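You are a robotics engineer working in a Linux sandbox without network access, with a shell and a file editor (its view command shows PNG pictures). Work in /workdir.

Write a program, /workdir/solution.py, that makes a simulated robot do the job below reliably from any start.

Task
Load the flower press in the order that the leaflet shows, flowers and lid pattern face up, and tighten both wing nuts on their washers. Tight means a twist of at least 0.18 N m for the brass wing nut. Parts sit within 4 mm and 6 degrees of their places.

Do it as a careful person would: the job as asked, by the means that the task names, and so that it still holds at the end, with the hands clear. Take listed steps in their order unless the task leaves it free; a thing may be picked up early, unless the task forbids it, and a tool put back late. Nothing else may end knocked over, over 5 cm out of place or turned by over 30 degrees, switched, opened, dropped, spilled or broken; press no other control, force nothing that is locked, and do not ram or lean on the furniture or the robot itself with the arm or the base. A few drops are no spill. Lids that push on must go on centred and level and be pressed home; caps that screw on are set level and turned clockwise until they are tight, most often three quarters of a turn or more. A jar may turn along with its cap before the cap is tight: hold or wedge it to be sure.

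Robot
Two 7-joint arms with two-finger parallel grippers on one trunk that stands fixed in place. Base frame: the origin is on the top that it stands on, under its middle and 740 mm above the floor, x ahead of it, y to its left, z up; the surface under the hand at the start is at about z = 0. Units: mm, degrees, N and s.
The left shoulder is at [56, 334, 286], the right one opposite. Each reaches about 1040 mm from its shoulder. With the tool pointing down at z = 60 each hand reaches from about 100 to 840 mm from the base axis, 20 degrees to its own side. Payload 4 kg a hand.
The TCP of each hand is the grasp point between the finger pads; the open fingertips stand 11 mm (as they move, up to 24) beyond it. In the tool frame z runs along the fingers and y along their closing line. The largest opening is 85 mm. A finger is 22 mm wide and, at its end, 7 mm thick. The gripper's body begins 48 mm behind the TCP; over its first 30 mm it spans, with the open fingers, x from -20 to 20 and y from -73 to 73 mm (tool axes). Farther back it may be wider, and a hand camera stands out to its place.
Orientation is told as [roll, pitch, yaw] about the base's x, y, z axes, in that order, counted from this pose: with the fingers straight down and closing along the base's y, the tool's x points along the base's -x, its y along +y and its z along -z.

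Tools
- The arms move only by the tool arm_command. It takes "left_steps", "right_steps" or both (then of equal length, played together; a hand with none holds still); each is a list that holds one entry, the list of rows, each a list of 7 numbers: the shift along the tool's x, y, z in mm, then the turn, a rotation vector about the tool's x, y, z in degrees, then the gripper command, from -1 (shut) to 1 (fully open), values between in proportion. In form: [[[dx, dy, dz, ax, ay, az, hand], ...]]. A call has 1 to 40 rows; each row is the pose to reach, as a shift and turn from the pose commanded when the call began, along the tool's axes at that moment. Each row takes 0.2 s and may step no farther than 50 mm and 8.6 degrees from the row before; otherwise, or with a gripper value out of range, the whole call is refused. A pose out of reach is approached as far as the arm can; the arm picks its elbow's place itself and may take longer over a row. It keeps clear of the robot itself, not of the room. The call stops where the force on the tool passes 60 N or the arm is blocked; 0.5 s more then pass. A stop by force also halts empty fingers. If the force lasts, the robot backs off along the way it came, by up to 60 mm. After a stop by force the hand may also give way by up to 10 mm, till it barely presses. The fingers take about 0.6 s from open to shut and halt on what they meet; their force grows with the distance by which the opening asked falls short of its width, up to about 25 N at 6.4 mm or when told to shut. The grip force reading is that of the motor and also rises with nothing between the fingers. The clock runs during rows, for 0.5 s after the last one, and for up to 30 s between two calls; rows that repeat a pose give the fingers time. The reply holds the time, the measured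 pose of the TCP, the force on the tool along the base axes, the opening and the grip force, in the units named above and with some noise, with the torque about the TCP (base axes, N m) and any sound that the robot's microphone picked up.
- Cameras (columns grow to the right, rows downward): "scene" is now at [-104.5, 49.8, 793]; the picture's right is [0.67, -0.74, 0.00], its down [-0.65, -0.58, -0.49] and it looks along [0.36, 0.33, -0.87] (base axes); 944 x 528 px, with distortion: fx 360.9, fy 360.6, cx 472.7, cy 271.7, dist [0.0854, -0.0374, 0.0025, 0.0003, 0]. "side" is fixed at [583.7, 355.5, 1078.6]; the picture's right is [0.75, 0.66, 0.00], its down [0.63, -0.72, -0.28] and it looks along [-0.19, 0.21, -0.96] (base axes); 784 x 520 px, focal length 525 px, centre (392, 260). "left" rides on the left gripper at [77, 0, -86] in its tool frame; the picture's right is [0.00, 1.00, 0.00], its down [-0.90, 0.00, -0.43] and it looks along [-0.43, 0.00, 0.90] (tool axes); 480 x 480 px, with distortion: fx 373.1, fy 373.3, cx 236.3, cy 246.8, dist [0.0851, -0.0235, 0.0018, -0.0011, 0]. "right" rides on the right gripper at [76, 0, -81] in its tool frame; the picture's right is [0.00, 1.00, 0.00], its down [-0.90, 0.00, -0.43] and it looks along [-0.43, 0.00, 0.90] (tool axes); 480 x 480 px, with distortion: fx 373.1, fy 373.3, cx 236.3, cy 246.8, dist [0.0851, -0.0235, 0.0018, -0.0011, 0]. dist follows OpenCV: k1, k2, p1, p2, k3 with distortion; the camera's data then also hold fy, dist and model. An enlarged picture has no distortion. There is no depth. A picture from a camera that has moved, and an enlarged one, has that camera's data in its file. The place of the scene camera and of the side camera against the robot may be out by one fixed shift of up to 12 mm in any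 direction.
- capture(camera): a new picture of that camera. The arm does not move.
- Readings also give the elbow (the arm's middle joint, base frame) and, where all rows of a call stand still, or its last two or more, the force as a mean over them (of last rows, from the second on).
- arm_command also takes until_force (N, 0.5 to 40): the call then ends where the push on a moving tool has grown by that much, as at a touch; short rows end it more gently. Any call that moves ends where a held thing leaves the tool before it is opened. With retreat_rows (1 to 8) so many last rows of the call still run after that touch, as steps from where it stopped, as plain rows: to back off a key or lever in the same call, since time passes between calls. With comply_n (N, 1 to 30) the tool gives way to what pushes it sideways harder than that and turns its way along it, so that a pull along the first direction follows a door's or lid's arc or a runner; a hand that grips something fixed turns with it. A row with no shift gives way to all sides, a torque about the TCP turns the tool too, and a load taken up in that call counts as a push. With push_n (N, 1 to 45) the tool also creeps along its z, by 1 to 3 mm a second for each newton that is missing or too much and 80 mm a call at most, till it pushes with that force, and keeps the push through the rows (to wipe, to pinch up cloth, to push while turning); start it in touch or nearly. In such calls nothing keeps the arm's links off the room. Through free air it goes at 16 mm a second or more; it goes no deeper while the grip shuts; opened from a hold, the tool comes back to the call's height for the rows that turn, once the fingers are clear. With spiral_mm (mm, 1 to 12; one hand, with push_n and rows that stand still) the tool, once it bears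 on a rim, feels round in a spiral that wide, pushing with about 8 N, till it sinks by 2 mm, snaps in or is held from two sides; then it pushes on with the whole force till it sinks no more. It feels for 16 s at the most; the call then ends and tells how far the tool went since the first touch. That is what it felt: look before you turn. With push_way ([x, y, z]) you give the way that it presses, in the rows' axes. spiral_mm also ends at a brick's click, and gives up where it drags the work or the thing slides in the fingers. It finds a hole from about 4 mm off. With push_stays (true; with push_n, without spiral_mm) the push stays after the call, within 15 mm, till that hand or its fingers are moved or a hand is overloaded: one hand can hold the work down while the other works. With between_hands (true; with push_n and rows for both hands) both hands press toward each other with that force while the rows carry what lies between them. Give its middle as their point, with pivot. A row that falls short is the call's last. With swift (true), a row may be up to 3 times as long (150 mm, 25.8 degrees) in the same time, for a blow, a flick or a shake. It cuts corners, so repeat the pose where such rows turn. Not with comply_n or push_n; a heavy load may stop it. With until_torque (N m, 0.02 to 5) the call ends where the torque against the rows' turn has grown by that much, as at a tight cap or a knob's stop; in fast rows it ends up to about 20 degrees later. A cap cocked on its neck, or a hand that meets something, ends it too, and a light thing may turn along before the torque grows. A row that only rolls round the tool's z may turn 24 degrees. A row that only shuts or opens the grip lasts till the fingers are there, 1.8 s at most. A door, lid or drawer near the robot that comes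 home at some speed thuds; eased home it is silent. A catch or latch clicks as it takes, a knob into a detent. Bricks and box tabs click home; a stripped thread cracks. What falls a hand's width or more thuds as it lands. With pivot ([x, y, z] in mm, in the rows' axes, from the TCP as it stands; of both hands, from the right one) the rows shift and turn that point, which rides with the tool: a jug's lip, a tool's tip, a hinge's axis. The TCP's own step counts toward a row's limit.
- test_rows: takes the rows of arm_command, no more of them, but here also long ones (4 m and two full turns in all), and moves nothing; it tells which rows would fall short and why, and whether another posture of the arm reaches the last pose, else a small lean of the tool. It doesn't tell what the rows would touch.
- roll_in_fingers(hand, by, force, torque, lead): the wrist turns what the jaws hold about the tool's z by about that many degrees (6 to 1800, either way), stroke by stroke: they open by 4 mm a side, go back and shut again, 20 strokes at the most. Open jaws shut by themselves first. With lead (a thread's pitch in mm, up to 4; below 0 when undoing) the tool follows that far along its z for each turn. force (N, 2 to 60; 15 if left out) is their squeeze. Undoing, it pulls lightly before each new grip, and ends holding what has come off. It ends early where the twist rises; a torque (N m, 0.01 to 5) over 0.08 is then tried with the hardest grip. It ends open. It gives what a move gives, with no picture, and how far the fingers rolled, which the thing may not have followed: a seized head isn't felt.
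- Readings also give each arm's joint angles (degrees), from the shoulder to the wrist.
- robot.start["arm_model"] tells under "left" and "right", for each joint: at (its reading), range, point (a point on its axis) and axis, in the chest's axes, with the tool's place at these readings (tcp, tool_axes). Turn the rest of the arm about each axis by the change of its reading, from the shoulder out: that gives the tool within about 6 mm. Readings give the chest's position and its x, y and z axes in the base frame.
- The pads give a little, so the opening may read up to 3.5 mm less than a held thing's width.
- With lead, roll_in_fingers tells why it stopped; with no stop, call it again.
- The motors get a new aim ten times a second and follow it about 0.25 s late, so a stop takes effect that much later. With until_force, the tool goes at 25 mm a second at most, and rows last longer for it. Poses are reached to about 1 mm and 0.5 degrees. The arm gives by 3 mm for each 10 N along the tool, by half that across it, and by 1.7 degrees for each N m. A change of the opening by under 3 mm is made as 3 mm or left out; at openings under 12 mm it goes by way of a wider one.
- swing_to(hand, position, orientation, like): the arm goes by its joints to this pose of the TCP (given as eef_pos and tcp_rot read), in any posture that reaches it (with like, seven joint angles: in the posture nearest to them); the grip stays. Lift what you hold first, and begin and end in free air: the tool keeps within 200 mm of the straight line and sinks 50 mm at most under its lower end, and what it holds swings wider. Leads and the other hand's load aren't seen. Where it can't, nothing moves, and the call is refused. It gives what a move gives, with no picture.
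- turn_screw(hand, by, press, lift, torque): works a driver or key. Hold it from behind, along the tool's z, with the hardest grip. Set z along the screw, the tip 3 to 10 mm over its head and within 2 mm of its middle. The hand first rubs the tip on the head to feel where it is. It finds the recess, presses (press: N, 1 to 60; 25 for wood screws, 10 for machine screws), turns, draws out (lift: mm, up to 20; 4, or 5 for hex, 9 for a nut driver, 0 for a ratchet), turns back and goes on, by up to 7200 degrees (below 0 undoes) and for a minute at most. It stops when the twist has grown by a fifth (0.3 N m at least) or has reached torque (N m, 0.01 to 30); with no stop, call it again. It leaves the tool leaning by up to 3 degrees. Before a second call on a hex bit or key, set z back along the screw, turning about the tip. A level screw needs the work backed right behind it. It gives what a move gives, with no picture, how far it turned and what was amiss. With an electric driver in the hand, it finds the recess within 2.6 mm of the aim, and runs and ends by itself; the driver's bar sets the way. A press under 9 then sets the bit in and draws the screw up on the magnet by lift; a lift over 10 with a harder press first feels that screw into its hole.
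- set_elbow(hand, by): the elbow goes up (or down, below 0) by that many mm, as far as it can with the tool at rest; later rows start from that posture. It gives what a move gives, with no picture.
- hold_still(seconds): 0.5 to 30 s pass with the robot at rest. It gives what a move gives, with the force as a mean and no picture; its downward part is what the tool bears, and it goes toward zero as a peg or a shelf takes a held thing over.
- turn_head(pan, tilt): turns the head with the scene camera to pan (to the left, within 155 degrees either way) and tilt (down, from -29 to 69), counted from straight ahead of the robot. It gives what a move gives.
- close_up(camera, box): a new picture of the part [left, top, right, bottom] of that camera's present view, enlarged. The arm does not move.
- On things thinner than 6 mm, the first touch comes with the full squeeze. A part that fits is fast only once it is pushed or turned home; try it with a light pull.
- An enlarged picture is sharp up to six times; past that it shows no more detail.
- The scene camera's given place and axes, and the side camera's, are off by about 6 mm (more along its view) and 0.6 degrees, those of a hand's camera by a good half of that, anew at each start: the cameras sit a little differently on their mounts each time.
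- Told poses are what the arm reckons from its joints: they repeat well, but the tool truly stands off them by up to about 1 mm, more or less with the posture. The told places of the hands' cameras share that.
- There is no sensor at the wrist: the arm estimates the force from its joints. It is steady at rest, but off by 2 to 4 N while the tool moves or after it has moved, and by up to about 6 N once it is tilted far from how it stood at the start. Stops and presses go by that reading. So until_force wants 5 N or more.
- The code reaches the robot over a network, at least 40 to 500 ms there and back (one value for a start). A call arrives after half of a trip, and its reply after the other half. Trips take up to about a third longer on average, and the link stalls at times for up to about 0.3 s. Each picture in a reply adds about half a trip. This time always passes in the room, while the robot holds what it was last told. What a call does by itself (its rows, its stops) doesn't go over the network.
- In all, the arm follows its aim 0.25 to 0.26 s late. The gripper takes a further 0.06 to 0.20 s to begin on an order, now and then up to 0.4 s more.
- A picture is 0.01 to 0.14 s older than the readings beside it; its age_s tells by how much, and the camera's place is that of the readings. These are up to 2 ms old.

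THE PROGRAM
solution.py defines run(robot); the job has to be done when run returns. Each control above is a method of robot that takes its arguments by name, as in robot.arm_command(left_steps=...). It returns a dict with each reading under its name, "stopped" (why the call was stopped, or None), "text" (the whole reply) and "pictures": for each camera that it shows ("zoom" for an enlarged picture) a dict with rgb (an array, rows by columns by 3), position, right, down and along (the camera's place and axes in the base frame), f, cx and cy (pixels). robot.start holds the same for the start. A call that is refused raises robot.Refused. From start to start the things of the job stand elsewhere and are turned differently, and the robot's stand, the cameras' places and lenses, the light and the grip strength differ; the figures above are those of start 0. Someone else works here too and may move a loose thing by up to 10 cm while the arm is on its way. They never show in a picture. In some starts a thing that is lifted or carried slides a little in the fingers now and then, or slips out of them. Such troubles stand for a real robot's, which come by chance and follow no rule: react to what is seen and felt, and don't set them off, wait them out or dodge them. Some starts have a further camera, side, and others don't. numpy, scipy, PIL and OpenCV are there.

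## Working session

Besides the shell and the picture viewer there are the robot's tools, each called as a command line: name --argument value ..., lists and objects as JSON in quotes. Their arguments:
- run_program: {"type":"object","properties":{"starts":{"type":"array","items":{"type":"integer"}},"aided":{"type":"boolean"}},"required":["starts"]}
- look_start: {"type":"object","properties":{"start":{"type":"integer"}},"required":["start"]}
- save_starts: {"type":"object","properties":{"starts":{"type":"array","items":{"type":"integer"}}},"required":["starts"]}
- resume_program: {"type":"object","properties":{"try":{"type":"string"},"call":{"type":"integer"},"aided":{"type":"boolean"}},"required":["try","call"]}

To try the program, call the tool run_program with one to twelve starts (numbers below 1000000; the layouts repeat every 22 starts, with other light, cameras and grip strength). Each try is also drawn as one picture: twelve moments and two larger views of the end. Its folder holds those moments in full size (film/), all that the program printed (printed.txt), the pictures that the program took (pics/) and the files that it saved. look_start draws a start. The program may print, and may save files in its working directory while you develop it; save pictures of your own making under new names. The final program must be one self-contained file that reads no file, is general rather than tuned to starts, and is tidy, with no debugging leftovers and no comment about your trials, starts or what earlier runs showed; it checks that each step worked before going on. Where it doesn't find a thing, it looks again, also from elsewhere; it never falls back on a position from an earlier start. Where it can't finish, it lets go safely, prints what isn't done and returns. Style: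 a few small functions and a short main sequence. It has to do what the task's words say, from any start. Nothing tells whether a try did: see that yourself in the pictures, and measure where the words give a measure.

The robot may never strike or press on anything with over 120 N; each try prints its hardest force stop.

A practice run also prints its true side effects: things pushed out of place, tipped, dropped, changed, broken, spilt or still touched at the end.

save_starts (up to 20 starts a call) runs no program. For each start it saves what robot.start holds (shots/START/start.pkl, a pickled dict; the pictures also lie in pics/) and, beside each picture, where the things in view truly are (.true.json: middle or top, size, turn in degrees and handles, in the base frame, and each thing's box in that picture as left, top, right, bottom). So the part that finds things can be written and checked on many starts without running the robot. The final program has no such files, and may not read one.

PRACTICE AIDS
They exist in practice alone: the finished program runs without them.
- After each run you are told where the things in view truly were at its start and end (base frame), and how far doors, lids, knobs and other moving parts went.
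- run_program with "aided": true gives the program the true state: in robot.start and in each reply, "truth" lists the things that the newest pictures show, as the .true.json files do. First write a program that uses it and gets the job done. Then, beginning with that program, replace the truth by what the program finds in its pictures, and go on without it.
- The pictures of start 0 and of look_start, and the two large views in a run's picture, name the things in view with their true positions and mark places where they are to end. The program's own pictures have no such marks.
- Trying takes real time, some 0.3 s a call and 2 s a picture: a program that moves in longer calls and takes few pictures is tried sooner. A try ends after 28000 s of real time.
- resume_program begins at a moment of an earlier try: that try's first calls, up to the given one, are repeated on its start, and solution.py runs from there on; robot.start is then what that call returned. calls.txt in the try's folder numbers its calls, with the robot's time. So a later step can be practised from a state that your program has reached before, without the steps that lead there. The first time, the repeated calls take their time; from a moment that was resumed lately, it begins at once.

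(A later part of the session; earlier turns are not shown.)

```bash
cd /workdir && cat src/b_fit.py src/c_boards.py
```

```text
# Fitting shapes to pictures

class Shape:
    """What draws a thing's edges in a picture: closed lines, and the outlines of convex solids."""

    def __init__(self, lines=(), solids=(), pitch=1.0):
        self.lines, self.solids, self.pitch = list(lines), list(solids), pitch

    def edges(self, view, pose):
        """Points on the edges in the thing's own frame, and the edges' normals in the picture."""
        drawn = [view.project(pose.at(solid)).astype(np.float32) for solid in self.solids]
        orders = [cv2.convexHull(flat, returnPoints=False)[:, 0] for flat in drawn]
        points, normals = [], []
        lines = [line for line in self.lines if not orders or line[0, 2] < pose.inverse().at(view.eye)[2]]
        for k, loop in enumerate([solid[order] for solid, order in zip(self.solids, orders)] + lines):
            loop = np.vstack([loop, loop[:1]])
            way = np.append(0, np.cumsum(norm(np.diff(loop, axis=0), axis=1)))
            marks = np.arange(self.pitch / 2, way[-1] - 0.05, self.pitch)
            here, ahead = (np.stack([np.interp(marks + d, way, c) for c in loop.T], -1) for d in (0, 0.05))
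            flat = view.project(pose.at(here))
            along = view.project(pose.at(ahead)) - flat
            keep = norm(along, axis=1) > 0.3 * np.percentile(norm(along, axis=1), 90) + 1e-9
            for j, order in enumerate(orders):
                if j != k < len(orders):
                    keep &= np.array([cv2.pointPolygonTest(drawn[j][order], tuple(p), False) < 0 for p in flat], bool)
            points.append(here[keep])
            normals.append(along[keep, ::-1] * [1, -1] / norm(along[keep], axis=1)[:, None])
        return np.vstack(points), np.vstack(normals)


def nearest_edges(view, flat, normals, reach):
    """How far along each normal the best colour edge lies (pixels), how strong it is, and whether it shows."""
    steps = np.arange(-np.ceil(reach) - 3, np.ceil(reach) + 3.1, 0.5)
    lines = flat[:, None] + normals[:, None] * steps[:, None]
    beside = normals[:, None, ::-1] * [1, -1]
    colours = sum(view.pixels(lines + beside * k) for k in (-1, 0, 1)) / 3
    slope = norm(ndimage.gaussian_filter1d(colours, 1.6, axis=1, order=1), axis=2) * 2
    peaks = (slope >= np.roll(slope, 1, 1)) & (slope >= np.roll(slope, -1, 1)) & (np.abs(steps) <= reach)
    best = np.clip(np.argmax(peaks * np.sqrt(slope) * (1 - 0.5 * (steps / (reach + 1)) ** 2), axis=1), 1, len(steps) - 2)
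    low, top, high = (slope[np.arange(len(flat)), best + k] for k in (-1, 0, 1))
    shift = steps[best] + 0.25 * np.clip((high - low) / np.maximum(2 * top - low - high, 1e-6), -1, 1)
    return shift, top * peaks.any(1), view.sees(lines[:, [3, len(steps) // 2, -4]]).all(1)


def refine(views, shape, pose, freedom, reach=4.0, tolerance=0.35):
    """Fit a pose to the pictures' edges; freedom is the spread of its three shifts and three turns in its own axes."""
    freedom = np.array(freedom, float)
    free = np.flatnonzero(freedom)

    def moved(values):
        change = np.zeros(6)
        change[free] = values * freedom[free]
        return pose @ Pose(change[:3], turn(change[3:]))

    def misfit(values):
        now = moved(values)
        return np.concatenate([((view.project(now.at(points)) - goal) * normals).sum(1)
                               for view, points, goal, normals in matches] + [values])

    values = np.zeros(len(free))
    for span in (reach, reach, reach / 2, reach / 4, 0, 0):
        now, matches, hits, total = moved(values), [], [], 1
        for view in views:
            scale = view.focal[0] / norm(now.place - view.eye)
            points, normals = shape.edges(view, now)
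            flat = view.project(now.at(points))
            shift, strength, shows = nearest_edges(view, flat, normals, max(span * scale, 2 * tolerance * scale, 2.0))
            good, unit = shows & (strength > 2.5), max(max(tolerance, span / 3) * scale, 0.7)
            matches.append((view, points[good], (flat + normals * shift[:, None])[good], normals[good] / unit))
            hits.append((good & (np.abs(shift) < unit))[shows])
            total += len(points)
        values = optimize.least_squares(misfit, values, loss='cauchy', f_scale=0.6, max_nfev=8).x
    hits, result = np.concatenate(hits), moved(values)
    result.support, result.seen = hits.sum() / max(len(hits), 8), len(hits) / total
    return result


def seek(view, shape, poses, radius, grain):
    """Where the picture's edges match the shape in one of these poses, shifted level by up to a radius; the best first."""
    centre = poses[0].place
    size = int(max(norm(part, axis=1).max() for part in shape.lines + shape.solids) * 1.3 / grain) + 2
    x, y, colours, shows = view.plan(Pose(centre), [(round(radius / grain) + size) * grain] * 2, grain)
    smooth = cv2.GaussianBlur(np.sqrt(colours), (0, 0), 0.8)
    slopes = (cv2.Sobel(smooth, cv2.CV_32F, 1, 0) + 1j * cv2.Sobel(smooth, cv2.CV_32F, 0, 1)) / 8
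    field = (slopes ** 2).sum(2) / ((np.abs(slopes) ** 2).sum(2) + 0.012) * ndimage.binary_erosion(shows, iterations=2)
    stretch = view.project(centre + np.eye(3)[:2]) - view.project(centre)
    scores = []
    for pose in poses:
        points, normals = shape.edges(view, pose)
        cells = (view.slid(pose.at(points), centre[2]) - centre)[:, :2] / grain
        kernel = np.zeros((2 * size + 1, 2 * size + 1), complex)
        np.add.at(kernel, tuple(np.clip(cells.round().astype(int) + size, 0, 2 * size).T[::-1]),
                  np.exp(2j * np.angle(normals @ stretch.T @ [1, 1j])) / len(points))
        scores.append(cv2.filter2D(field.real, -1, kernel.real) + cv2.filter2D(field.imag, -1, kernel.imag))
    best, which = np.max(scores, 0) * (np.hypot(x, y) <= radius), np.argmax(scores, 0)
    peaks = sorted(map(tuple, np.argwhere((best == ndimage.maximum_filter(best, size // 2 + 1)) & (best > 0.15))), key=lambda at: -best[at])
    return [Pose(poses[which[at]].place + [x[at], y[at], 0], poses[which[at]].axes, best[at]) for at in peaks[:12]]


def locate(view, shape, poses, radius, grain, freedom, count=2):
    """Search round these poses and fit the best matches; the support is zero where there is none."""
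    fits = [refine([view], shape, pose, freedom, 5 * grain, grain) for pose in seek(view, shape, poses, radius, grain)[:count]]
    return max(fits + [Pose(poses[0].place, poses[0].axes)], key=lambda pose: pose.support * min(pose.seen + 0.4, 1))


# The base and the layers

def rounded(length, width, radius=4.0):
    """The outline of a board's top face."""
    arc = ring(radius, count=12)
    signs = [(1, 1), (-1, 1), (-1, -1), (1, -1)]
    return np.vstack([arc[np.arange(3 * k, 3 * k + 4) % 12] + [x * (length / 2 - radius), y * (width / 2 - radius), 0]
                      for k, (x, y) in enumerate(signs)])


LENGTH, WIDTH, HOLE, RACK, BASE, BOLT_TOP = 176.0, 54.0, 73.0, 12.0, 16.0, 65.0
THICKNESS = {'card': 4.4, 'daisy': 3.0, 'fern': 3.0, 'viola': 3.0, 'lid': 10.0}
LEAFLET_ORDER = ['card', 'daisy', 'card', 'fern', 'card', 'viola', 'card', 'lid']
ENDS = [('first', -1), ('second', 1)]
BOARD = Shape([rounded(LENGTH, WIDTH)], pitch=2.0)
LAYER = Shape([rounded(LENGTH, WIDTH), ring(4, (HOLE, 0, 0)), ring(4, (-HOLE, 0, 0))], pitch=1.0)


def bolt(height):
    """What stands out of a bolt, down to this far under its flat tip."""
    return Shape([ring(2)], [np.vstack([ring(3, UP * -height), ring(3, UP * -1), ring(2)])], pitch=0.3)


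BOLT_END = bolt(3)


def find_rectangles(view, height, length=LENGTH, width=WIDTH, grain=2.0):
    """Level rectangles of this size in the picture, the best first."""
    centre = view.middle(height)
    half = min(0.95 * norm(centre - view.eye), 440)
    _, _, colours, shows = view.plan(Pose(centre), (half, half), grain / 2)
    size = (len(shows) // 2, len(shows) // 2)
    colours = cv2.resize(np.sqrt(colours), size, interpolation=cv2.INTER_AREA)
    shows = cv2.erode(cv2.resize(shows.astype(np.float32), size), np.ones((3, 3)))
    slopes = [cv2.Sobel(colours, cv2.CV_32F, *order) / 8 for order in ((1, 0), (0, 1))]
    long, short = round(length / grain / 2), round(width / grain / 2)
    best, best_yaw = np.zeros(size, np.float32), np.zeros(size, np.float32)
    for yaw in np.arange(0, 180, 2.5):
        cos, sin = np.float32(np.cos(np.radians(yaw))), np.float32(np.sin(np.radians(yaw)))
        along, across = (norm(slopes[0] * a + slopes[1] * b, axis=2) for a, b in ((cos, sin), (-sin, cos)))
        twist = cv2.getRotationMatrix2D((size[0] / 2, size[0] / 2), yaw, 1)
        sides = []
        for edge, window, offset, axis in ((across - 2 * along, (2 * long - 4, 1), short, 0),
                                           (along - 2 * across, (1, 2 * short - 4), long, 1)):
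            edge = cv2.warpAffine(np.clip(edge / 0.25, 0, 1) * shows, twist, size)
            edge = cv2.blur(edge, window, borderType=cv2.BORDER_CONSTANT)
            sides += [np.roll(edge, offset, axis), np.roll(edge, -offset, axis)]
        score = np.sqrt(sides[0] * sides[1] + 1e-6) * (0.2 + 0.4 * (sides[2] + sides[3]))
        score = cv2.warpAffine(score, twist, size, flags=cv2.WARP_INVERSE_MAP | cv2.INTER_LINEAR)
        best_yaw[score > best] = yaw
        best = np.maximum(best, score)
    peaks = np.argwhere((best == ndimage.maximum_filter(best, int(40 / grain))) & (best > 0.3))
    peaks = sorted(peaks, key=lambda peak: -best[tuple(peak)])[:14]
    return [Pose(centre + [(col + 0.25) * grain - half, (row + 0.25) * grain - half, 0], spin(best_yaw[row, col]))
            for row, col in peaks]


def kind_of(view, pose):
    """Which layer lies at this pose, told by its colour and its picture."""
    x, y, colours, shows = view.plan(pose, (86, 24))
    logs = np.log(colours + 8)
    border, middle = shows & ((np.abs(y) > 21) | (np.abs(x) > 80)), shows & (np.abs(x) < 50) & (np.abs(y) < 12)
    if middle.sum() < 1500 or border.sum() < 300:
        return None
    ground = np.median(logs[border], axis=0)
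    red, green, blue = (logs[middle] - ground).T
    if np.percentile(blue - green, 80) > 0.25:
        return 'viola'
    if ground[2] - ground[0] > -0.33 and np.percentile(green - (red + blue) / 2, 80) > 0.12:
        return 'fern'
    if ground[2] - ground[0] > -0.33:
        return 'daisy' if np.percentile(red - blue, 80) > 0.06 else None
    return 'lid' if np.median([darkness(view, pose, along, 6, 13.5) for along in (-27, 0, 27)]) > 0.2 else 'card'


def darkness(view, pose, along, inner, outer):
    """How much darker a board is on a small circle than on a larger one round it, in each colour."""
    rings = [np.log(view.pixels(view.project(pose.at(ring(radius, (along, 0, 0))))) + 8) for radius in (outer, inner)]
    return np.median(rings[0], axis=0) - np.median(rings[1], axis=0)


def has_holes(view, pose):
    """Whether both holes show dark, as they do where no bolt fills them."""
    return min(darkness(view, pose, along, 1.5, 8).mean() for along in (-HOLE, HOLE)) > 0.4


def boards_in(view, height):
    """The boards that lie at about this height in a picture."""
    rough = [refine([view], BOARD, pose, (6, 6, 6, 0, 0, 4), 5, 1.2) for pose in find_rectangles(view, height)]
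    fitted = [refine([view], BOARD, pose, (2, 2, 3, 2, 2, 1), 3, 0.8) for pose in rough if pose.support > 0.6]
    return [pose for pose in fitted if pose.support > 0.86 and pose.seen > 0.8 and pose.tilt < 20 and -3 < pose.place[2] < BOLT_TOP]


def leaning_boards(view, point):
    """The boards that lie round a point in a picture, level or leaning on something."""
    boards = []
    for height, roll in ((18, 30), (50, 12)):
        tilts = [(0, 0, 0), (roll, 0, 0), (-roll, 0, 0), (0, 16, 0), (0, -16, 0)]
        for first in range(0, 180, 30):
            poses = [Pose([*point[:2], height], spin(yaw) @ turn(tilt)) for yaw in range(first, first + 30, 5) for tilt in tilts]
            boards += seek(view, BOARD, poses, 140, 2.5)[:3]
    boards = sorted(boards, key=lambda pose: -pose.support)[:16]
    boards = [refine([view], BOARD, pose, (8, 8, 15, 15, 10, 5), 7, 1.5) for pose in boards]
    boards = [refine([view], BOARD, pose, (3, 3, 6, 6, 6, 2), 3, 0.8) for pose in boards if pose.support > 0.55]
    boards = [pose for pose in boards if pose.support > 0.72 and pose.seen > 0.8 and -4 < pose.place[2] < BOLT_TOP + 20]
    return [pose for pose in boards if min(norm(darkness(view, pose, along, 2, 7)) for along in (-HOLE, HOLE)) > 0.2]


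def bolt_tip(hand, view, guess, radius=6.0):
    """The flat tip of a bolt near this pose, found in an enlarged picture."""
    close = hand.enlarge(view, guess.place, radius + 10)
    tip = locate(close, BOLT_END, [guess], radius, 0.15, (0.5, 0.5, 0, 0, 0, 0))
    if tip.support < 0.7:
        save(close, 'tipbad', guess=(guess.place, guess.axes))
    return tip


def bolts_in(hand, view, guess):
    """The press as its two bolts show it, their known spacing giving the height; None if they are not there."""
    tips = [bolt_tip(hand, view, guess @ Pose([x, 0, BOLT_TOP])) for x in (-HOLE, HOLE)]
    line = tips[1].place - tips[0].place
    middle = view.eye + (tips[0].place + line / 2 - view.eye) * 2 * HOLE / norm(line)
    press = Pose(middle - UP * BOLT_TOP, spin(bearing(line)))
    log('bolts', ps(press), [round(tip.support, 2) for tip in tips], round(norm(line), 2))
    return press if min(tip.support for tip in tips) > 0.6 and abs(norm(line) - 2 * HOLE) < 5 else None
```

```bash
cd /workdir && cat src/d_bench.py src/e_layers.py
```

```text
# Keeping track of the work

class Bench:
    """What is known of the work, and the looks that keep it up to date."""

    def __init__(self, hand):
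        self.hand, self.press, self.top, self.bolts_bare = hand, None, BASE, True
        self.layers, self.stacks, self.misses = [], [], []
        self.open_side = np.zeros(3)
        self.held, self.load, self.way_back, self.left_at = None, None, None, None

    def bolt(self, end, height=BOLT_TOP):
        return self.press @ Pose([end * HOLE, 0, height])

    def clearance(self, points):
        """How far the nearest of these points stays beside the press."""
        return norm(np.maximum(np.abs(self.press.inverse().at(points))[..., :2] - [LENGTH / 2, WIDTH / 2], 0), axis=-1).min()

    def intrusion(self, points):
        """How deep the worst of these points goes into the table, the press or a bolt."""
        x, y, _ = np.abs(self.press.inverse().at(points)).T
        heights = self.top * (x < LENGTH / 2 + 2) * (y < WIDTH / 2 + 2) + (BOLT_TOP + 2 - self.top) * (np.hypot(x - HOLE, y) < 9)
        return (heights - points[:, 2]).max()

    def missed_with(self, grip):
        """Whether this grip has failed before."""
        return any(grip.gap_to(miss) < 15 and abs(grip.axes[:, 1] @ miss.axes[:, 1]) > 0.8 for miss in self.misses)

    def merit(self, pose):
        """How well a pose suits the arm and keeps wrist and camera off the leaflet, which stands behind the washers."""
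        overhang = -np.array([[0, 0, -WRIST], self.hand.camera.place]) @ pose.axes.T @ self.open_side
        return min(self.hand.ease(pose), 12) - max(overhang.max() - 20, 0) / 12

    def look(self):
        view = self.hand.look()
        if self.held:
            view.hide((view.tool @ self.held).at(self.load))
        return view

    def look_at(self, point, distance, not_from=None):
        """Look down at a point with as little turning of the hand as the arm's reach allows, but not from near this eye."""
        hand, yaw = self.hand, angles_of(self.hand.aim.axes)[0]
        turns = sorted(((k, lean) for k in range(-180, 180, 20) for lean in (10, 0, 22, -12, 35)),
                       key=lambda turn: abs(turn[0]) + 5 * abs(turn[1] - 8))
        stances = [hand.stance(point, attitude(yaw + k, lean), distance) for k, lean in turns]
        if not_from is not None:
            old_eye = point + (not_from - point) * distance / norm(not_from - point)
            stances = [pose for pose in stances if norm(pose.at(hand.camera.place) - old_eye) > distance / 4]
        stance = hand.easiest(stances)
        hand.travel(stance, stance.place[2])
        return self.look()

    def take_in(self, view):
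        """Note the loose layers that a picture shows, and the boards that may be the press."""
        for pose in boards_in(view, BASE) + (boards_in(view, self.top) if self.top > BASE + 10 else []):
            self.layers = [(kind, known) for kind, known in self.layers if known.gap_to(pose) > 25]
            shaft = bolt(BOLT_TOP - self.top)
            shafts = np.mean([refine([view], shaft, pose @ Pose([x, 0, BOLT_TOP - self.top]), (1, 1, 0, 0, 0, 0), 1.5, 0.7).support
                              for x in (-HOLE, HOLE)])
            holed = has_holes(view, pose)
            log('  board', kind_of(view, pose), ps(pose), round(shafts, 2), holed)
            if holed and not (self.press and self.press.gap_to(pose) < 4):
                self.layers.append((kind_of(view, pose), pose))
            if abs(pose.place[2] - self.top) < 15 and (shafts > (0.65 if holed else 0.4) or not self.bolts_bare):
                self.stacks.append(Pose([*pose.place[:2], 0], spin(pose.yaw), shafts))

    def survey(self, found, near=None):
        """Look over the arm's side of the table, first round a likely place, until the thing is found."""
        hand = self.hand
        spots = [hand.shoulder * [1, 1, 0] + spin(hand.sign * angle) @ [radius, 0, 15]
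                 for angle, radius in ((25, 520), (55, 300), (-5, 520), (45, 680), (80, 450), (15, 720), (20, 280))]
        for spot, distance in ([] if near is None else [(near, 420)]) + [(spot, 480) for spot in spots]:
            result = found(self.look_at(spot, distance))
            if result:
                return result
        raise Trouble('not all that is needed can be seen')

    def press_in(self, view, guess):
        """The press near this pose, by its bolts while they are bare and then by its lid; None if it is not there."""
        press, board = self.bolts_bare and self.hand.mount.any() and bolts_in(self.hand, view, guess), Pose(UP)
        if press:
            return press
        for shift in ((0, 0, 0), (0, 12, 0), (0, -12, 0), (14, 0, 0), (-14, 0, 0)):
            if board.support < 0.88:
                fit = refine([view], BOARD, guess @ Pose(shift + UP * self.top), (8, 8, 6 * self.bolts_bare, 0, 0, 3), 10, 0.8)
                board = max(board, fit, key=lambda pose: pose.support)
        log('top', ps(board))
        if board.support < 0.6:
            return None
        if self.bolts_bare:
            return bolts_in(self.hand, view, board.lifted_to(board.place[2] - BASE if self.top == BASE else 0))
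        return board + UP * -self.top if board.support > 0.8 else None

    def measure_press(self, guess):
        """Look at the press past both sides of the fingers; tell the picture if it is there."""
        hand, back = self.hand, Pose([-30, 0, -80])
        yaw = 90 * np.sign(wrap(angles_of(hand.aim.axes)[0] - guess.yaw) + 1e-6)
        hand.travel(hand.clear(hand.easiest(guess @ Pose(UP * BOLT_TOP, attitude(yaw + flip)) @ back for flip in (0, 180))))
        view = self.look()
        press = self.press_in(view, guess)
        if not press:
            return None
        turned_round = self.press and abs(wrap(press.yaw - self.press.yaw)) > 90
        self.press = press.turned(UP * 180) if turned_round else press
        self.layers = [(kind, known) for kind, known in self.layers if known.gap_to(press) > 4]
        return view

    def find_press(self):
        """Measure the press where it was, or search for it; tell the last picture of it."""
        def found(view):
            self.stacks = []
            self.take_in(view)
            guesses = sorted(self.stacks, key=lambda pose: -pose.support)
            return next(filter(None, map(self.measure_press, guesses)), None)

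        return self.press and self.measure_press(self.press) or self.survey(found, self.press and self.press.place)

    def calibrate(self):
        """Find how the camera sits on its mount by looking at the bolts from several sides."""
        self.find_press()
        hand, views, goals = self.hand, [], []
        stances = [self.press @ Pose(UP * BOLT_TOP, attitude(yaw, lean)) @ Pose([0, 0, -back]) for yaw, lean, back in
                   ((0, 0, 50), (0, -15, 130), (90, 20, 110), (180, 0, 50), (180, 15, 130), (270, -10, 110))]
        ends = block([-HOLE, HOLE], [0], [BOLT_TOP])
        for stance in sorted((pose for pose in stances if hand.ease(pose) > 0), key=lambda pose: hand.wrist_angles(pose)[1]):
            hand.travel(stance)
            view = hand.look()
            press = self.press_in(view, self.press)
            if press:
                views.append(view)
                goals.append(view.project(press.at(ends)))
        expect(len(views) > 3, 'the press is not where it was')

        def misfit(values):
            points = Pose([*values[6:8], 0], spin(values[8])).at(ends)
            for view in views:
                view.correct(values[:6])
            errors = [(view.project(points) - goal).ravel() * 2 for view, goal in zip(views, goals)]
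            return np.concatenate(errors + [values[:6] / [3, 3, 3, 0.5, 0.5, 0.5]])

        fit = optimize.least_squares(misfit, [*hand.mount, *self.press.place[:2], self.press.yaw], loss='soft_l1')
        log('mount', fit.x, 'misfit', np.abs(fit.fun).mean(), np.abs(fit.fun).max(), len(views))
        expect(np.abs(fit.fun).max() < 6, 'the press has moved between the looks')
        hand.mount, self.press = fit.x[:6], Pose([*fit.x[6:8], 0], spin(fit.x[8]))

    def pinch(self, thing, corners, grip, width, slack, lifted=None, gaps=(0,)):
        """Close the open fingers on a thing and lift it a little; they may bear on something this far above the grip."""
        hand = self.hand
        tips = grip.at(block([-11, 11], [-width / 2, width / 2], [finger_length(width)]))
        grip = grip + UP * np.clip(self.intrusion(tips) - 1.8, 0, 6)
        self.misses.append(grip)
        hand.move(grip @ Pose([0, 0, -22]))
        if hand.feel(hand.trimmed(grip)):
            say(hand, 'touched')
            expect(hand.now.place[2] - grip.place[2] < slack, 'the fingers met something beside the part')
            hand.move(hand.aim + UP * (finger_length(width) - finger_length(hand.gap)) / 5)
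        say(hand, 'at grip')
        for gap in gaps:
            hand.grip(gap)
        say(hand, 'gripped')
        self.held, self.load, self.way_back = hand.now.inverse() @ thing, corners, hand.aim + UP
        expect(self.holds(), 'the fingers closed on nothing')
        hand.burden = self.held.at(corners)
        hand.move(lifted @ self.held.inverse() if lifted else hand.aim + UP * 14, step=7)
        expect(self.holds(), 'the part has slipped out of the fingers')
        self.misses.pop()

    def holds(self):
        return self.held is not None and self.hand.gap > self.hand.aim_gap + 2

    def measure_held(self, view, shape, freedom, grain):
        """Find how the held thing sits in the fingers, allowing for a slide or a swing about their closing line."""
        expect(self.holds(), 'the part has slipped out of the fingers')
        pads, best = Pose([0, 0, finger_length(self.hand.gap) - 4]), Pose(UP)
        for slide, pitch in ((slide, pitch) for slide in (0, 1, -1) for pitch in (0, 7, -7, 15, -15, 25, -25)):
            guess = view.tool @ pads @ Pose([slide * 20 * grain, 0, 0], turn([0, pitch, 0])) @ pads.inverse() @ self.held
            pose = refine([view], shape, guess, freedom, 16 * grain, 1.5 * grain)
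            pose = refine([view], shape, pose, np.array(freedom) / 2, 4 * grain, grain)
            best = max(best, pose, key=lambda fit: fit.support * (fit.seen > 0.2))
            if best.support > 0.85:
                break
        log('held', ps(self.held.inverse() @ view.tool.inverse() @ best)[:-11], round(best.support, 2), round(best.seen, 2), self.hand.gap, slide, pitch)
        if best.support <= 0.85:
            save(view, 'heldbad', guess=_pl(view.tool @ self.held))
        expect(best.support > 0.7, 'the part sits badly in the fingers')
        self.held = view.tool.inverse() @ best

    def release(self, gap):
        self.hand.grip(gap)
        self.hand.burden = np.zeros((1, 3))
        if self.held:
            self.held, self.left_at = None, (self.hand.now @ self.held).place

    def recover(self):
        """Put back what the fingers hold, and rise clear of the work."""
        hand = self.hand
        with contextlib.suppress(Trouble):
            if self.holds():
                hand.travel(self.way_back + UP * 30)
                hand.feel(self.way_back)
        self.release(hand.gap + 12 if hand.aim_gap < 20 else hand.aim_gap)
        hand.move(hand.aim.lifted_to(max(hand.aim.place[2], 140)))


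# Loading the layers

OPENING = WIDTH + 14
ROUND_LAYER = gripper_points(WIDTH, OPENING)


def edge_grip(layer, thickness, lean, flip, shift):
    """The tool's pose that holds a layer by its long edges, this far from their middle."""
    dip = max(thickness + 1.5, 6.3) - 6 * abs(np.sin(np.radians(lean)))
    return layer @ Pose([shift, 0, -dip], attitude(flip, lean)) @ Pose([0, 0, -finger_length(WIDTH)])


def best_grip(bench, layer, thickness):
    """How well the arm can take a layer and bring it to the press, and with which lean, flip and shift."""
    hand, seat = bench.hand, bench.press + UP * (bench.top + thickness)

    def ease(grip):
        return min(hand.ease(grip), hand.ease(grip.lifted_to(max(grip.place[2], 105))))

    def worth(lean, flip, shift):
        grip = edge_grip(layer, thickness, lean, flip, shift)
        at_press = max(ease(edge_grip(seat, thickness, lean, flip + 90 - 90 * way, shift * way)) for way in (-1, 1))
        cramp = np.clip(bench.intrusion(grip.at(ROUND_LAYER)) - 3.5, 0, 8)
        return min(ease(grip), at_press, 16) + ease(grip) / 1000 - abs(lean) / 10 - abs(shift) / 3 - 8 * cramp - 30 * bench.missed_with(grip)

    choices = [(lean, flip, shift) for lean in range(-36, 37, 6) for flip in (0, 180) for shift in range(-60, 61, 20)]
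    return max((worth(*choice), choice) for choice in choices)


def fallen_layer(bench, kind):
    """The layer that has left the fingers, which lies least like those on the racks, with its picture; None if it does not show."""
    spot, view = np.append(bench.left_at[:2], RACK + 8), None

    def oddness(pose):
        askew = min(abs(pose.place[2] - RACK - THICKNESS[kind]) + pose.tilt, 8) + 8 * (bench.clearance(pose.at(BOARD.lines[0])) < 10)
        return askew - pose.gap_to(Pose(spot)) / 30 + 30 * pose.support

    def is_stack(pose):
        return pose.gap_to(bench.press) < 6 and abs(wrap(pose.yaw - bench.press.yaw, 180)) < 5 and pose.place[2] < bench.top + 3

    for _ in range(3):
        view = bench.look_at(spot, 380, view and view.eye)
        boards = leaning_boards(view, spot)
        save(view, 'fallen', spot=spot, kind=kind, top=bench.top, press=_pl(bench.press), boards=[_pl(b) for b in boards])
        boards = [pose for pose in boards if kind_of(view, pose) == kind and not is_stack(pose)]
        if boards:
            log('fallen', ps(bench.press.inverse() @ max(boards, key=oddness)), len(boards))
            return max(boards, key=oddness), view
    return None, view


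def best_shove(bench, view, layer):
    """Where the shut fingers come down behind a layer's edge, and the shift that brings it out onto the bare blue table."""
    hand, level = bench.hand, Pose(layer.place, spin(layer.yaw)).lifted_to(max(layer.at(BOARD.lines[0])[:, 2].min() - 5, 0))
    clutter = (view.colour[..., 0] > view.colour[..., 2]).astype(np.float32)
    outline = view.project(layer.at(block([-91, 91], [-30, 30], [0, -5])))
    cv2.fillConvexPoly(clutter, cv2.convexHull(outline.astype(np.int32)), 0)
    area = level.at(block(range(-88, 89, 8), range(-24, 25, 8), [0]))

    def worth(shove):
        start, shift = shove
        swept = np.vstack([area + shift, start.at(block([-10, 0, 10], [-7, 0, 7], [finger_length(0)]))])
        cramp = max(bench.intrusion((start + shift * k).at(gripper_points(0, 0))) for k in (0, 0.5, 1))
        jam = bench.intrusion(area + shift + UP * 3) - bench.intrusion(area + UP * 3)
        return (min(hand.ease(start), hand.ease(start + shift), 8) * 5 + min(bench.clearance(level.place + shift), 80)
                + (level + shift).gap_to(bench.press) / 5 - view.pixels(view.project(swept), clutter).sum()
                - 200 * (cramp > 1) - 100 * (jam > 3) - 60 * bench.missed_with(start))

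    pushes = [((101 * way, 0), (-65 * way, 0)) for way in (-1, 1)]
    pushes += [((along, 40 * way), (0, -45 * way)) for way in (-1, 1) for along in (0, -35, 35, -75, 75)]
    shoves = [(level @ Pose([*behind, abs(lean) / 5], attitude(bearing(shift) + flip, lean)) @ Pose([0, 0, -finger_length(0)]),
               level.axes[:, :2] @ shift) for behind, shift in pushes for flip in (-90, 90) for lean in (0, 15, -15, 30, -30)]
    return max(shoves, key=worth)


def shove_clear(bench, view, layer):
    """Push a layer that leans on something or lies hemmed in towards the open."""
    hand, (start, shift) = bench.hand, best_shove(bench, view, layer)
    log('shove', ps(bench.press.inverse() @ start), shift @ bench.press.axes)
    bench.misses = [start]
    hand.grip(0)
    hand.travel(start + UP * 30)
    if hand.feel(hand.trimmed(start)):
        hand.move(hand.aim + UP)
    say(hand, 'behind it')
    hand.feel(hand.aim + shift, 10)
    say(hand, 'shoved')
    hand.move(hand.aim - shift / 10 + UP * 40, step=10)
    hand.grip(OPENING)
    bench.left_at = layer.place + shift / 2


def freed_layer(bench, kind):
    """The layer that has left the fingers, lying so that they get round it; None if it does not show."""
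    for _ in range(4):
        layer, view = fallen_layer(bench, kind)
        if not layer:
            break
        grip = edge_grip(layer, THICKNESS[kind], *best_grip(bench, layer, THICKNESS[kind])[1])
        log('cramp', round(bench.intrusion(grip.at(ROUND_LAYER)), 1), len(bench.misses))
        if bench.intrusion(grip.at(ROUND_LAYER)) < 6 and len(bench.misses) < 2:
            break
        shove_clear(bench, view, layer)
    return layer


def racked_layer(bench, kind, near):
    """The loose layer of this kind that is easiest to take."""
    def found(view):
        bench.take_in(view)
        return kind in dict(bench.layers)

    if kind not in dict(bench.layers):
        bench.survey(found, near)
    return max((pose for k, pose in bench.layers if k == kind), key=lambda pose: best_grip(bench, pose, THICKNESS[kind]))


def find_layer(bench, kind):
    """Hover over a loose layer of this kind, first of all one that has fallen; tell its pose and the pose that grips it."""
    hand, thickness, near = bench.hand, THICKNESS[kind], None
    for _ in range(4):
        fallen = bench.left_at is not None and freed_layer(bench, kind)
        last = fallen or racked_layer(bench, kind, near)
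        bench.layers = [(k, known) for k, known in bench.layers if k != kind or known.gap_to(last) > 25]
        _, choice = best_grip(bench, last, thickness)
        hand.travel(edge_grip(last, thickness, *choice) @ Pose([0, 0, -110]))
        view, near = hand.look(), last.place
        pose = refine([view], LAYER, last, (8, 8, 6, 4 * bool(fallen), 4 * bool(fallen), 4), 9)
        pose = refine([view], LAYER, pose, (2, 2, 3, 2, 2, 1), 2, 0.5)
        log('layer', kind, ps(pose), kind_of(view, pose), choice)
        if pose.support > 0.7 and kind_of(view, pose) == kind and (fallen or has_holes(view, pose)):
            pose = pose if pose.tilt > 2 else Pose(pose.place, spin(pose.yaw))
            return pose, edge_grip(pose, thickness, *choice)
        save(view, 'layerbad', guess=_pl(last))
        bench.take_in(view)
    raise Trouble(f'no {kind} layer is to be found')


def check_layer(bench):
    """Measure how the layer sits in the fingers; tell the picture."""
    view = bench.hand.look()
    bench.measure_held(view, LAYER, (5, 1.5, 3, 1.5, 4, 1.5), 0.4)
    return view


def thread_layer(bench, thickness):
    """Lower the held layer over both bolts and let it go on the stack."""
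    hand = bench.hand

    def tool_at(height, flip):
        return bench.press @ Pose([0, 0, height + thickness], spin(flip)) @ bench.held.inverse()

    bench.find_press()
    flip = max((0, 180), key=lambda flip: min(hand.ease(tool_at(z, flip)) for z in (bench.top, BOLT_TOP + 15)))
    hand.travel(tool_at(BOLT_TOP + 15, flip))
    check_layer(bench)
    hand.sink(tool_at(BOLT_TOP + 2, flip))
    touched = hand.feel(hand.trimmed(tool_at(BOLT_TOP - thickness - 7, flip)))
    say(hand, 'entered')
    view = check_layer(bench)
    layer = bench.press.inverse() @ view.tool @ bench.held
    log('through', ps(layer)[:-11])
    holes = layer.at(block([-HOLE, HOLE], [0], [-thickness]))
    expect(not touched and holes[:, 2].max() < BOLT_TOP - 2.5, 'the layer caught on a bolt')
    near = max(bench.bolt(-1), bench.bolt(1), key=lambda tip: -norm(view.project(tip.place) - [240, 225]))
    tip = bolt_tip(hand, view, near, 3.0)
    log('tip', (tip.place - near.place) @ bench.press.axes, round(tip.support, 2))
    expect(tip.support > 0.6, 'the bolts have not come through the layer')
    fingertips = bench.held.inverse().at(block([-11, 11], [0], [finger_length(WIDTH)]))
    seat = tool_at(bench.top + 0.7 - min(fingertips[:, 2].min() + thickness, 0), flip)
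    hand.feel(hand.trimmed(seat))
    say(hand, 'down')
    expect(bench.holds() and hand.now.place[2] < seat.place[2] + 3, 'the layer does not go down to the stack')
    bench.release(OPENING)


def load_layer(bench, kind):
    """Take a layer up by its long edges, put it on the stack and see that it lies there face up."""
    thickness = THICKNESS[kind]
    bench.hand.grip(OPENING)
    layer, grip = find_layer(bench, kind)
    corners = block([-90, 90], [-29, 29], [0, -thickness])
    level = Pose(layer.place, spin(layer.yaw)).lifted_to(layer.at(corners)[:, 2].max() + 14)
    bench.pinch(layer, corners, grip, WIDTH, thickness - 1, level)
    check_layer(bench)
    thread_layer(bench, thickness)
    view = bench.find_press()
    log('ON?', kind, kind_of(view, bench.press + UP * (bench.top + thickness)))
    expect(kind_of(view, bench.press + UP * (bench.top + thickness)) == kind, 'the layer does not lie on the stack')
    bench.top += thickness
```

```bash
cd /workdir && cat src/f_small.py src/g_washers.py src/z_main.py
```

```text
# Seeing the washers and the wing nuts

WASHER_WIDTH, WASHER_THICKNESS, DECK, RIB = 20.0, 2.0, 8.0, 15.0
RIM = ring(WASHER_WIDTH / 2, UP * WASHER_THICKNESS, 48)
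WASHER_CORNERS = np.vstack([RIM, RIM * [1, 1, 0]])
WASHER = Shape([RIM, ring(3.4, UP * WASHER_THICKNESS)], [WASHER_CORNERS], pitch=0.5)
HARDWARE_BLOCK = Shape([rounded(190, 44, 1)], pitch=2.0)

SPAN, HUB_HEIGHT, LEAD_IN, PITCH = 34.0, 10.0, 4.0, 1.0
WING = np.array([(x, y, z) for x, z in ((4.8, 1.7), (12, 4.5), (16.5, 10), (17, 14.9), (15, 18), (11, 18), (4.8, 9))
                 for y in (-1.7, 1.7)])
HUB = np.vstack([ring(6.95, count=36), ring(6, UP * HUB_HEIGHT, 36)])
NUT = Shape([ring(6, UP * HUB_HEIGHT), ring(3.25, UP * HUB_HEIGHT)], [HUB, WING, WING * [-1, 1, 1]], pitch=0.5)
NUT_CORNERS = np.vstack(NUT.solids)
NUT_MIDDLE = UP * 9


def washer_spots(view):
    """Places where the picture shows a ring of a washer's size, taken to lie as high as the washers' ribs."""
    spots = seek(view, WASHER, [Pose(view.middle(RIB))], 330, 1.0)
    return [spot.place for spot in spots if spot.support > 0.35][:6]


def washer_in(view, point, radius=8.0):
    """The steel washer near this point, level or tipped; its pose is that of its underside."""
    tipped = [Pose(point, turn(spin(yaw) @ [tilt, 0, 0])) for yaw in range(0, 360, 45) for tilt in (22, 40)]
    for poses, play in (([Pose(point)], 0), (tipped, 12)):
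        pose = locate(view, WASHER, poses, radius, 0.4, (2, 2, 6, play, play, 0))
        pose = refine([view], WASHER, pose, (1, 1, 6, play, play, 0), 0.8, 0.2) if pose.support else pose
        if pose.support > 0.75:
            break
    return pose


def brass_spots(view):
    """The middles of nut-sized patches of brass colour, the largest first, taken to lie on the table."""
    centre = view.middle(7)
    x, y, colours, shows = view.plan(Pose(centre), [min(norm(centre - view.eye), 400)] * 2)
    red, green, blue = np.moveaxis(np.log(colours + 6), -1, 0)
    brass = shows & (green - blue > 0.5) & (green - blue > 1.2 * (red - green))
    labels, _ = ndimage.label(ndimage.binary_dilation(brass, iterations=4))
    sizes = np.bincount(labels[brass], minlength=1)
    return [centre + [x[labels == k].mean(), y[labels == k].mean(), 0] for k in np.argsort(-sizes) if 12 < sizes[k] < 900][:8]


def nut_in(view, point, radius=14.0, known=None):
    """The wing nut near this point, lying or standing; its pose is that of its seating face."""
    rough = [known] if known else []
    for tilt, count in ((95, 2), (117, 1), (0, 1)):
        poses = [Pose(point, spin(yaw) @ turn([tilt, 0, 0])) @ Pose(-NUT_MIDDLE) for yaw in range(0, 360 if tilt else 180, 12)]
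        found = seek(view, NUT, poses, radius + 9 * (tilt > 0), 0.5)[:count]
        rough += found + [pose.turned([-18, 0, 0]) for pose in found[:1] if tilt == 95]
    fits = [refine([view], NUT, pose, (4, 4, 4, 6, 6, 6), 2.5, 0.4) for pose in rough]
    fits = [refine([view], NUT, pose, (4, 4, 4, 6, 6, 6), 1.0, 0.25) for pose in fits if pose.support > 0.4]
    return max(fits + [Pose(point)], key=lambda pose: pose.support * min(pose.seen + 0.4, 1))


def resting_place(bench, view, spot):
    """Where a spot that was taken to be on the table really is if the press covers it."""
    on_lid = view.slid(spot, bench.top + 6)
    return on_lid if bench.clearance(on_lid) == 0 else spot


def find_part(bench, end, spots_in, part_in, middle, half):
    """Search for a washer or nut for this bolt; tell its pose and the last picture of it.

    It has to show at one place from two sides, which its likeness on the leaflet does not."""
    hand = bench.hand

    def found(view):
        part, places = Pose(UP), [resting_place(bench, view, spot) for spot in spots_in(view)]
        for place in sorted(places, key=bench.clearance):
            if part.support < 0.8 and bench.bolt(-end).gap_to(Pose(place)) > 15:
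                part = max(part, part_in(hand.enlarge(view, place, half), place), key=lambda pose: pose.support)
                log('part?', place, ps(part))
        if part.support < 0.55:
            return None
        view = bench.look_at(part.at(middle), 450, view.eye)
        again = part_in(hand.enlarge(view, part.at(middle), half), part.at(middle))
        log('again', ps(again))
        return (again, view) if again.support > 0.72 and again.gap_to(part) < 11 and again.place[2] < BOLT_TOP + 15 else None

    return bench.survey(found, bench.press.place if bench.left_at is None else np.append(bench.left_at[:2], 10))


def close_look(bench, point, half):
    """An enlarged picture round a point, less what the press hides of it."""
    close = bench.hand.enlarge(bench.hand.look(), point, half)
    if bench.clearance(point) > 0:
        close.hide(bench.press.at(block([-89, 89], [-28, 28], [BASE, bench.top + 1])))
    return close


def check_part(bench, shape):
    """Measure how a washer or a nut sits in the fingers; tell the picture."""
    view = bench.hand.look()
    close = bench.hand.enlarge(view, (view.tool @ bench.held).at(bench.load.mean(0)), 23)
    bench.measure_held(close, shape, (2, 2, 2, 5, 5, 5), 0.18)
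    return view


def put_on_bolt(bench, end, shape, depth):
    """Lower the held washer or nut over a bolt, to this far under its tip, and let it go."""
    hand = bench.hand
    tip, axes = bench.bolt(end), spin((hand.aim @ bench.held).yaw)

    def tool_at(height):
        return Pose(tip.place + UP * height, axes) @ bench.held.inverse()

    axes = max((spin(yaw) @ axes for yaw in sorted(range(-180, 180, 30), key=abs)),
               key=lambda turned: bench.merit(Pose(tip.place, turned) @ bench.held.inverse()))
    for nudge in (0, 0, 0.9, -0.9):
        hand.travel(tool_at(28))
        view = check_part(bench, shape)
        tip = bolt_tip(hand, view, bench.bolt(end), 4.0)
        log('tip', tip.place - bench.bolt(end).place, round(tip.support, 2))
        if tip.support < 0.6:
            bench.find_press()
            tip = bench.bolt(end)
            continue
        tip = tip + hand.aim.axes[:, 0] * nudge
        hand.sink(tool_at(2))
        hand.feel(hand.trimmed(tool_at(-depth)), 6)
        say(hand, 'lowered')
        check_part(bench, shape)
        part = hand.now @ bench.held
        log('part', part.place - tip.place, round(part.tilt, 1))
        if part.place[2] < tip.place[2] - 2 and part.gap_to(tip) < 2:
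            return bench.release(hand.gap + 12)
    raise Trouble('the part does not go over the bolt')


# Fitting the washers

def closing_line(view, washer):
    """The bearing along which the fingers get past a washer's rim: its level diameter, or else across the rib under it."""
    if washer.tilt > 10:
        return bearing(np.cross(UP, washer.axes[:, 2]))
    under = view.slid(washer.place, RIB) + UP * (DECK - RIB)
    deck = locate(view, HARDWARE_BLOCK, [Pose(under, spin(yaw)) for yaw in range(0, 180, 3)], 32, 1.0, (2, 2, 0, 0, 0, 3))
    log('deck', ps(deck))
    return deck.yaw


def rim_grip(washer, line):
    return Pose(washer.place + UP * (finger_length(WASHER_WIDTH) - 4), attitude(line + 90))


def low_grip(bench, washer):
    """The grip on a washer that lies flat: the hand leans far over, so that the fingertips' corners get down to its rim."""
    def worth(grip):
        cramp = np.clip(bench.intrusion(grip.at(gripper_points(WASHER_WIDTH, WASHER_WIDTH + 12))) - 2.5, 0, 8)
        return bench.merit(grip) - 8 * cramp - 30 * bench.missed_with(grip) - abs(angles_of(grip.axes)[1] - 61) / 4

    return max((Pose(washer.place, spin(yaw)) @ Pose([-2.5, 0, -1.8], attitude(0, lean)) @ Pose([11, 0, -finger_length(WASHER_WIDTH)])
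                for yaw in range(0, 360, 15) for lean in (61, 53)), key=worth)


def measure_washer(bench, washer, hover):
    """The loose washer near this pose, seen from close by."""
    bench.hand.travel(hover)
    seen = washer_in(close_look(bench, washer.place, 22), washer.place, 10)
    log('washer', ps(seen))
    expect(seen.support > 0.7, 'the washer is not where it was')
    return seen


def take_washer(bench, end):
    """Find a washer and take it by its rim: from above if it stands clear of what it lies on, or else from the side."""
    hand = bench.hand
    hand.grip(WASHER_WIDTH + 12)
    washer, view = find_part(bench, end, washer_spots, washer_in, UP, 22)
    if not bench.open_side.any():
        way = (bench.press.place - washer.place) * [1, 1, 0]
        bench.open_side = way / norm(way)
    line = max(closing_line(view, washer) + np.array([0, 180]), key=lambda line: bench.merit(rim_grip(washer, line)))
    washer = measure_washer(bench, washer, hand.clear(rim_grip(washer, line)))
    if (washer.tilt > 10 or abs(washer.place[2] - RIB) < 2.5) and len(bench.misses) % 3 < 2:
        return bench.pinch(washer, WASHER_CORNERS, rim_grip(washer, line), WASHER_WIDTH, 3.5)
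    grip = low_grip(bench, washer)
    log('low grip', ps(grip), round(hand.ease(grip)))
    seen = measure_washer(bench, washer, grip @ Pose([0, 0, -60]))
    bench.pinch(seen, WASHER_CORNERS, grip + (seen.place - washer.place), WASHER_WIDTH, 3.5, gaps=(22, 19, 16))


def fit_washer(bench, end):
    """Put a washer on a bolt and see that it lies flat on the lid."""
    if bench.left_at is None or not washer_is_on(bench, end):
        take_washer(bench, end)
        check_part(bench, WASHER)
        put_on_bolt(bench, end, WASHER, BOLT_TOP - bench.top - 5)
        expect(washer_is_on(bench, end), 'the washer does not lie round the bolt')


def washer_is_on(bench, end):
    """Whether a washer lies flat on the lid round this bolt."""
    view = bench.find_press()
    seat = bench.bolt(end, bench.top)
    washer = washer_in(bench.hand.enlarge(view, seat.place, 18), seat.place, 4)
    log('WASHER ON?', washer.place - seat.place, round(washer.support, 2))
    return washer.support > 0.6 and washer.tilt < 10 and norm(washer.place - seat.place) < 3


# The job

def achieve(bench, step, tries=9):
    """Try a step until it works, letting go safely whenever it does not; tell whether it has."""
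    bench.left_at, bench.misses = None, []
    for _ in range(tries):
        try:
            step()
            return True
        except (Trouble, bench.hand.robot.Refused) as trouble:
            print(f'Trying again: {trouble}.')
            log('TROUBLE', trouble, bench.hand.reply['time'], bench.hand.reply['stopped'])
            with contextlib.suppress(Trouble, bench.hand.robot.Refused):
                bench.recover()
    return False


def steps_of_job(bench):
    steps = [('find the press', bench.calibrate)]
    steps += [(f'load layer {k + 1} ({kind})', partial(load_layer, bench, kind)) for k, kind in enumerate(LEAFLET_ORDER)]
    steps += [(f'fit the {name} washer', partial(fit_washer, bench, end)) for name, end in ENDS]
    for name, end in ENDS:
        steps += [(f'set on the {name} wing nut', partial(fit_nut, bench, end)),
                  (f'tighten the {name} wing nut', partial(tighten_nut, bench, end))]
    return steps


def run(robot):
    side = 'left' if robot.start['pictures']['scene']['along'][1] > 0 else 'right'
    bench = Bench(Hand(robot, side))
    steps = steps_of_job(bench)
    while steps and achieve(bench, steps[0][1]):
        log('DONE', steps[0][0], bench.hand.reply['time'])
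        steps.pop(0)
        ck(bench, f'left{len(steps)}')
    bench.hand.move(bench.hand.aim.lifted_to(max(bench.hand.aim.place[2], 220)))
    print('Not done: ' + '; '.join(step[0] for step in steps) if steps else 'The press is loaded and both wing nuts are tight.')
```

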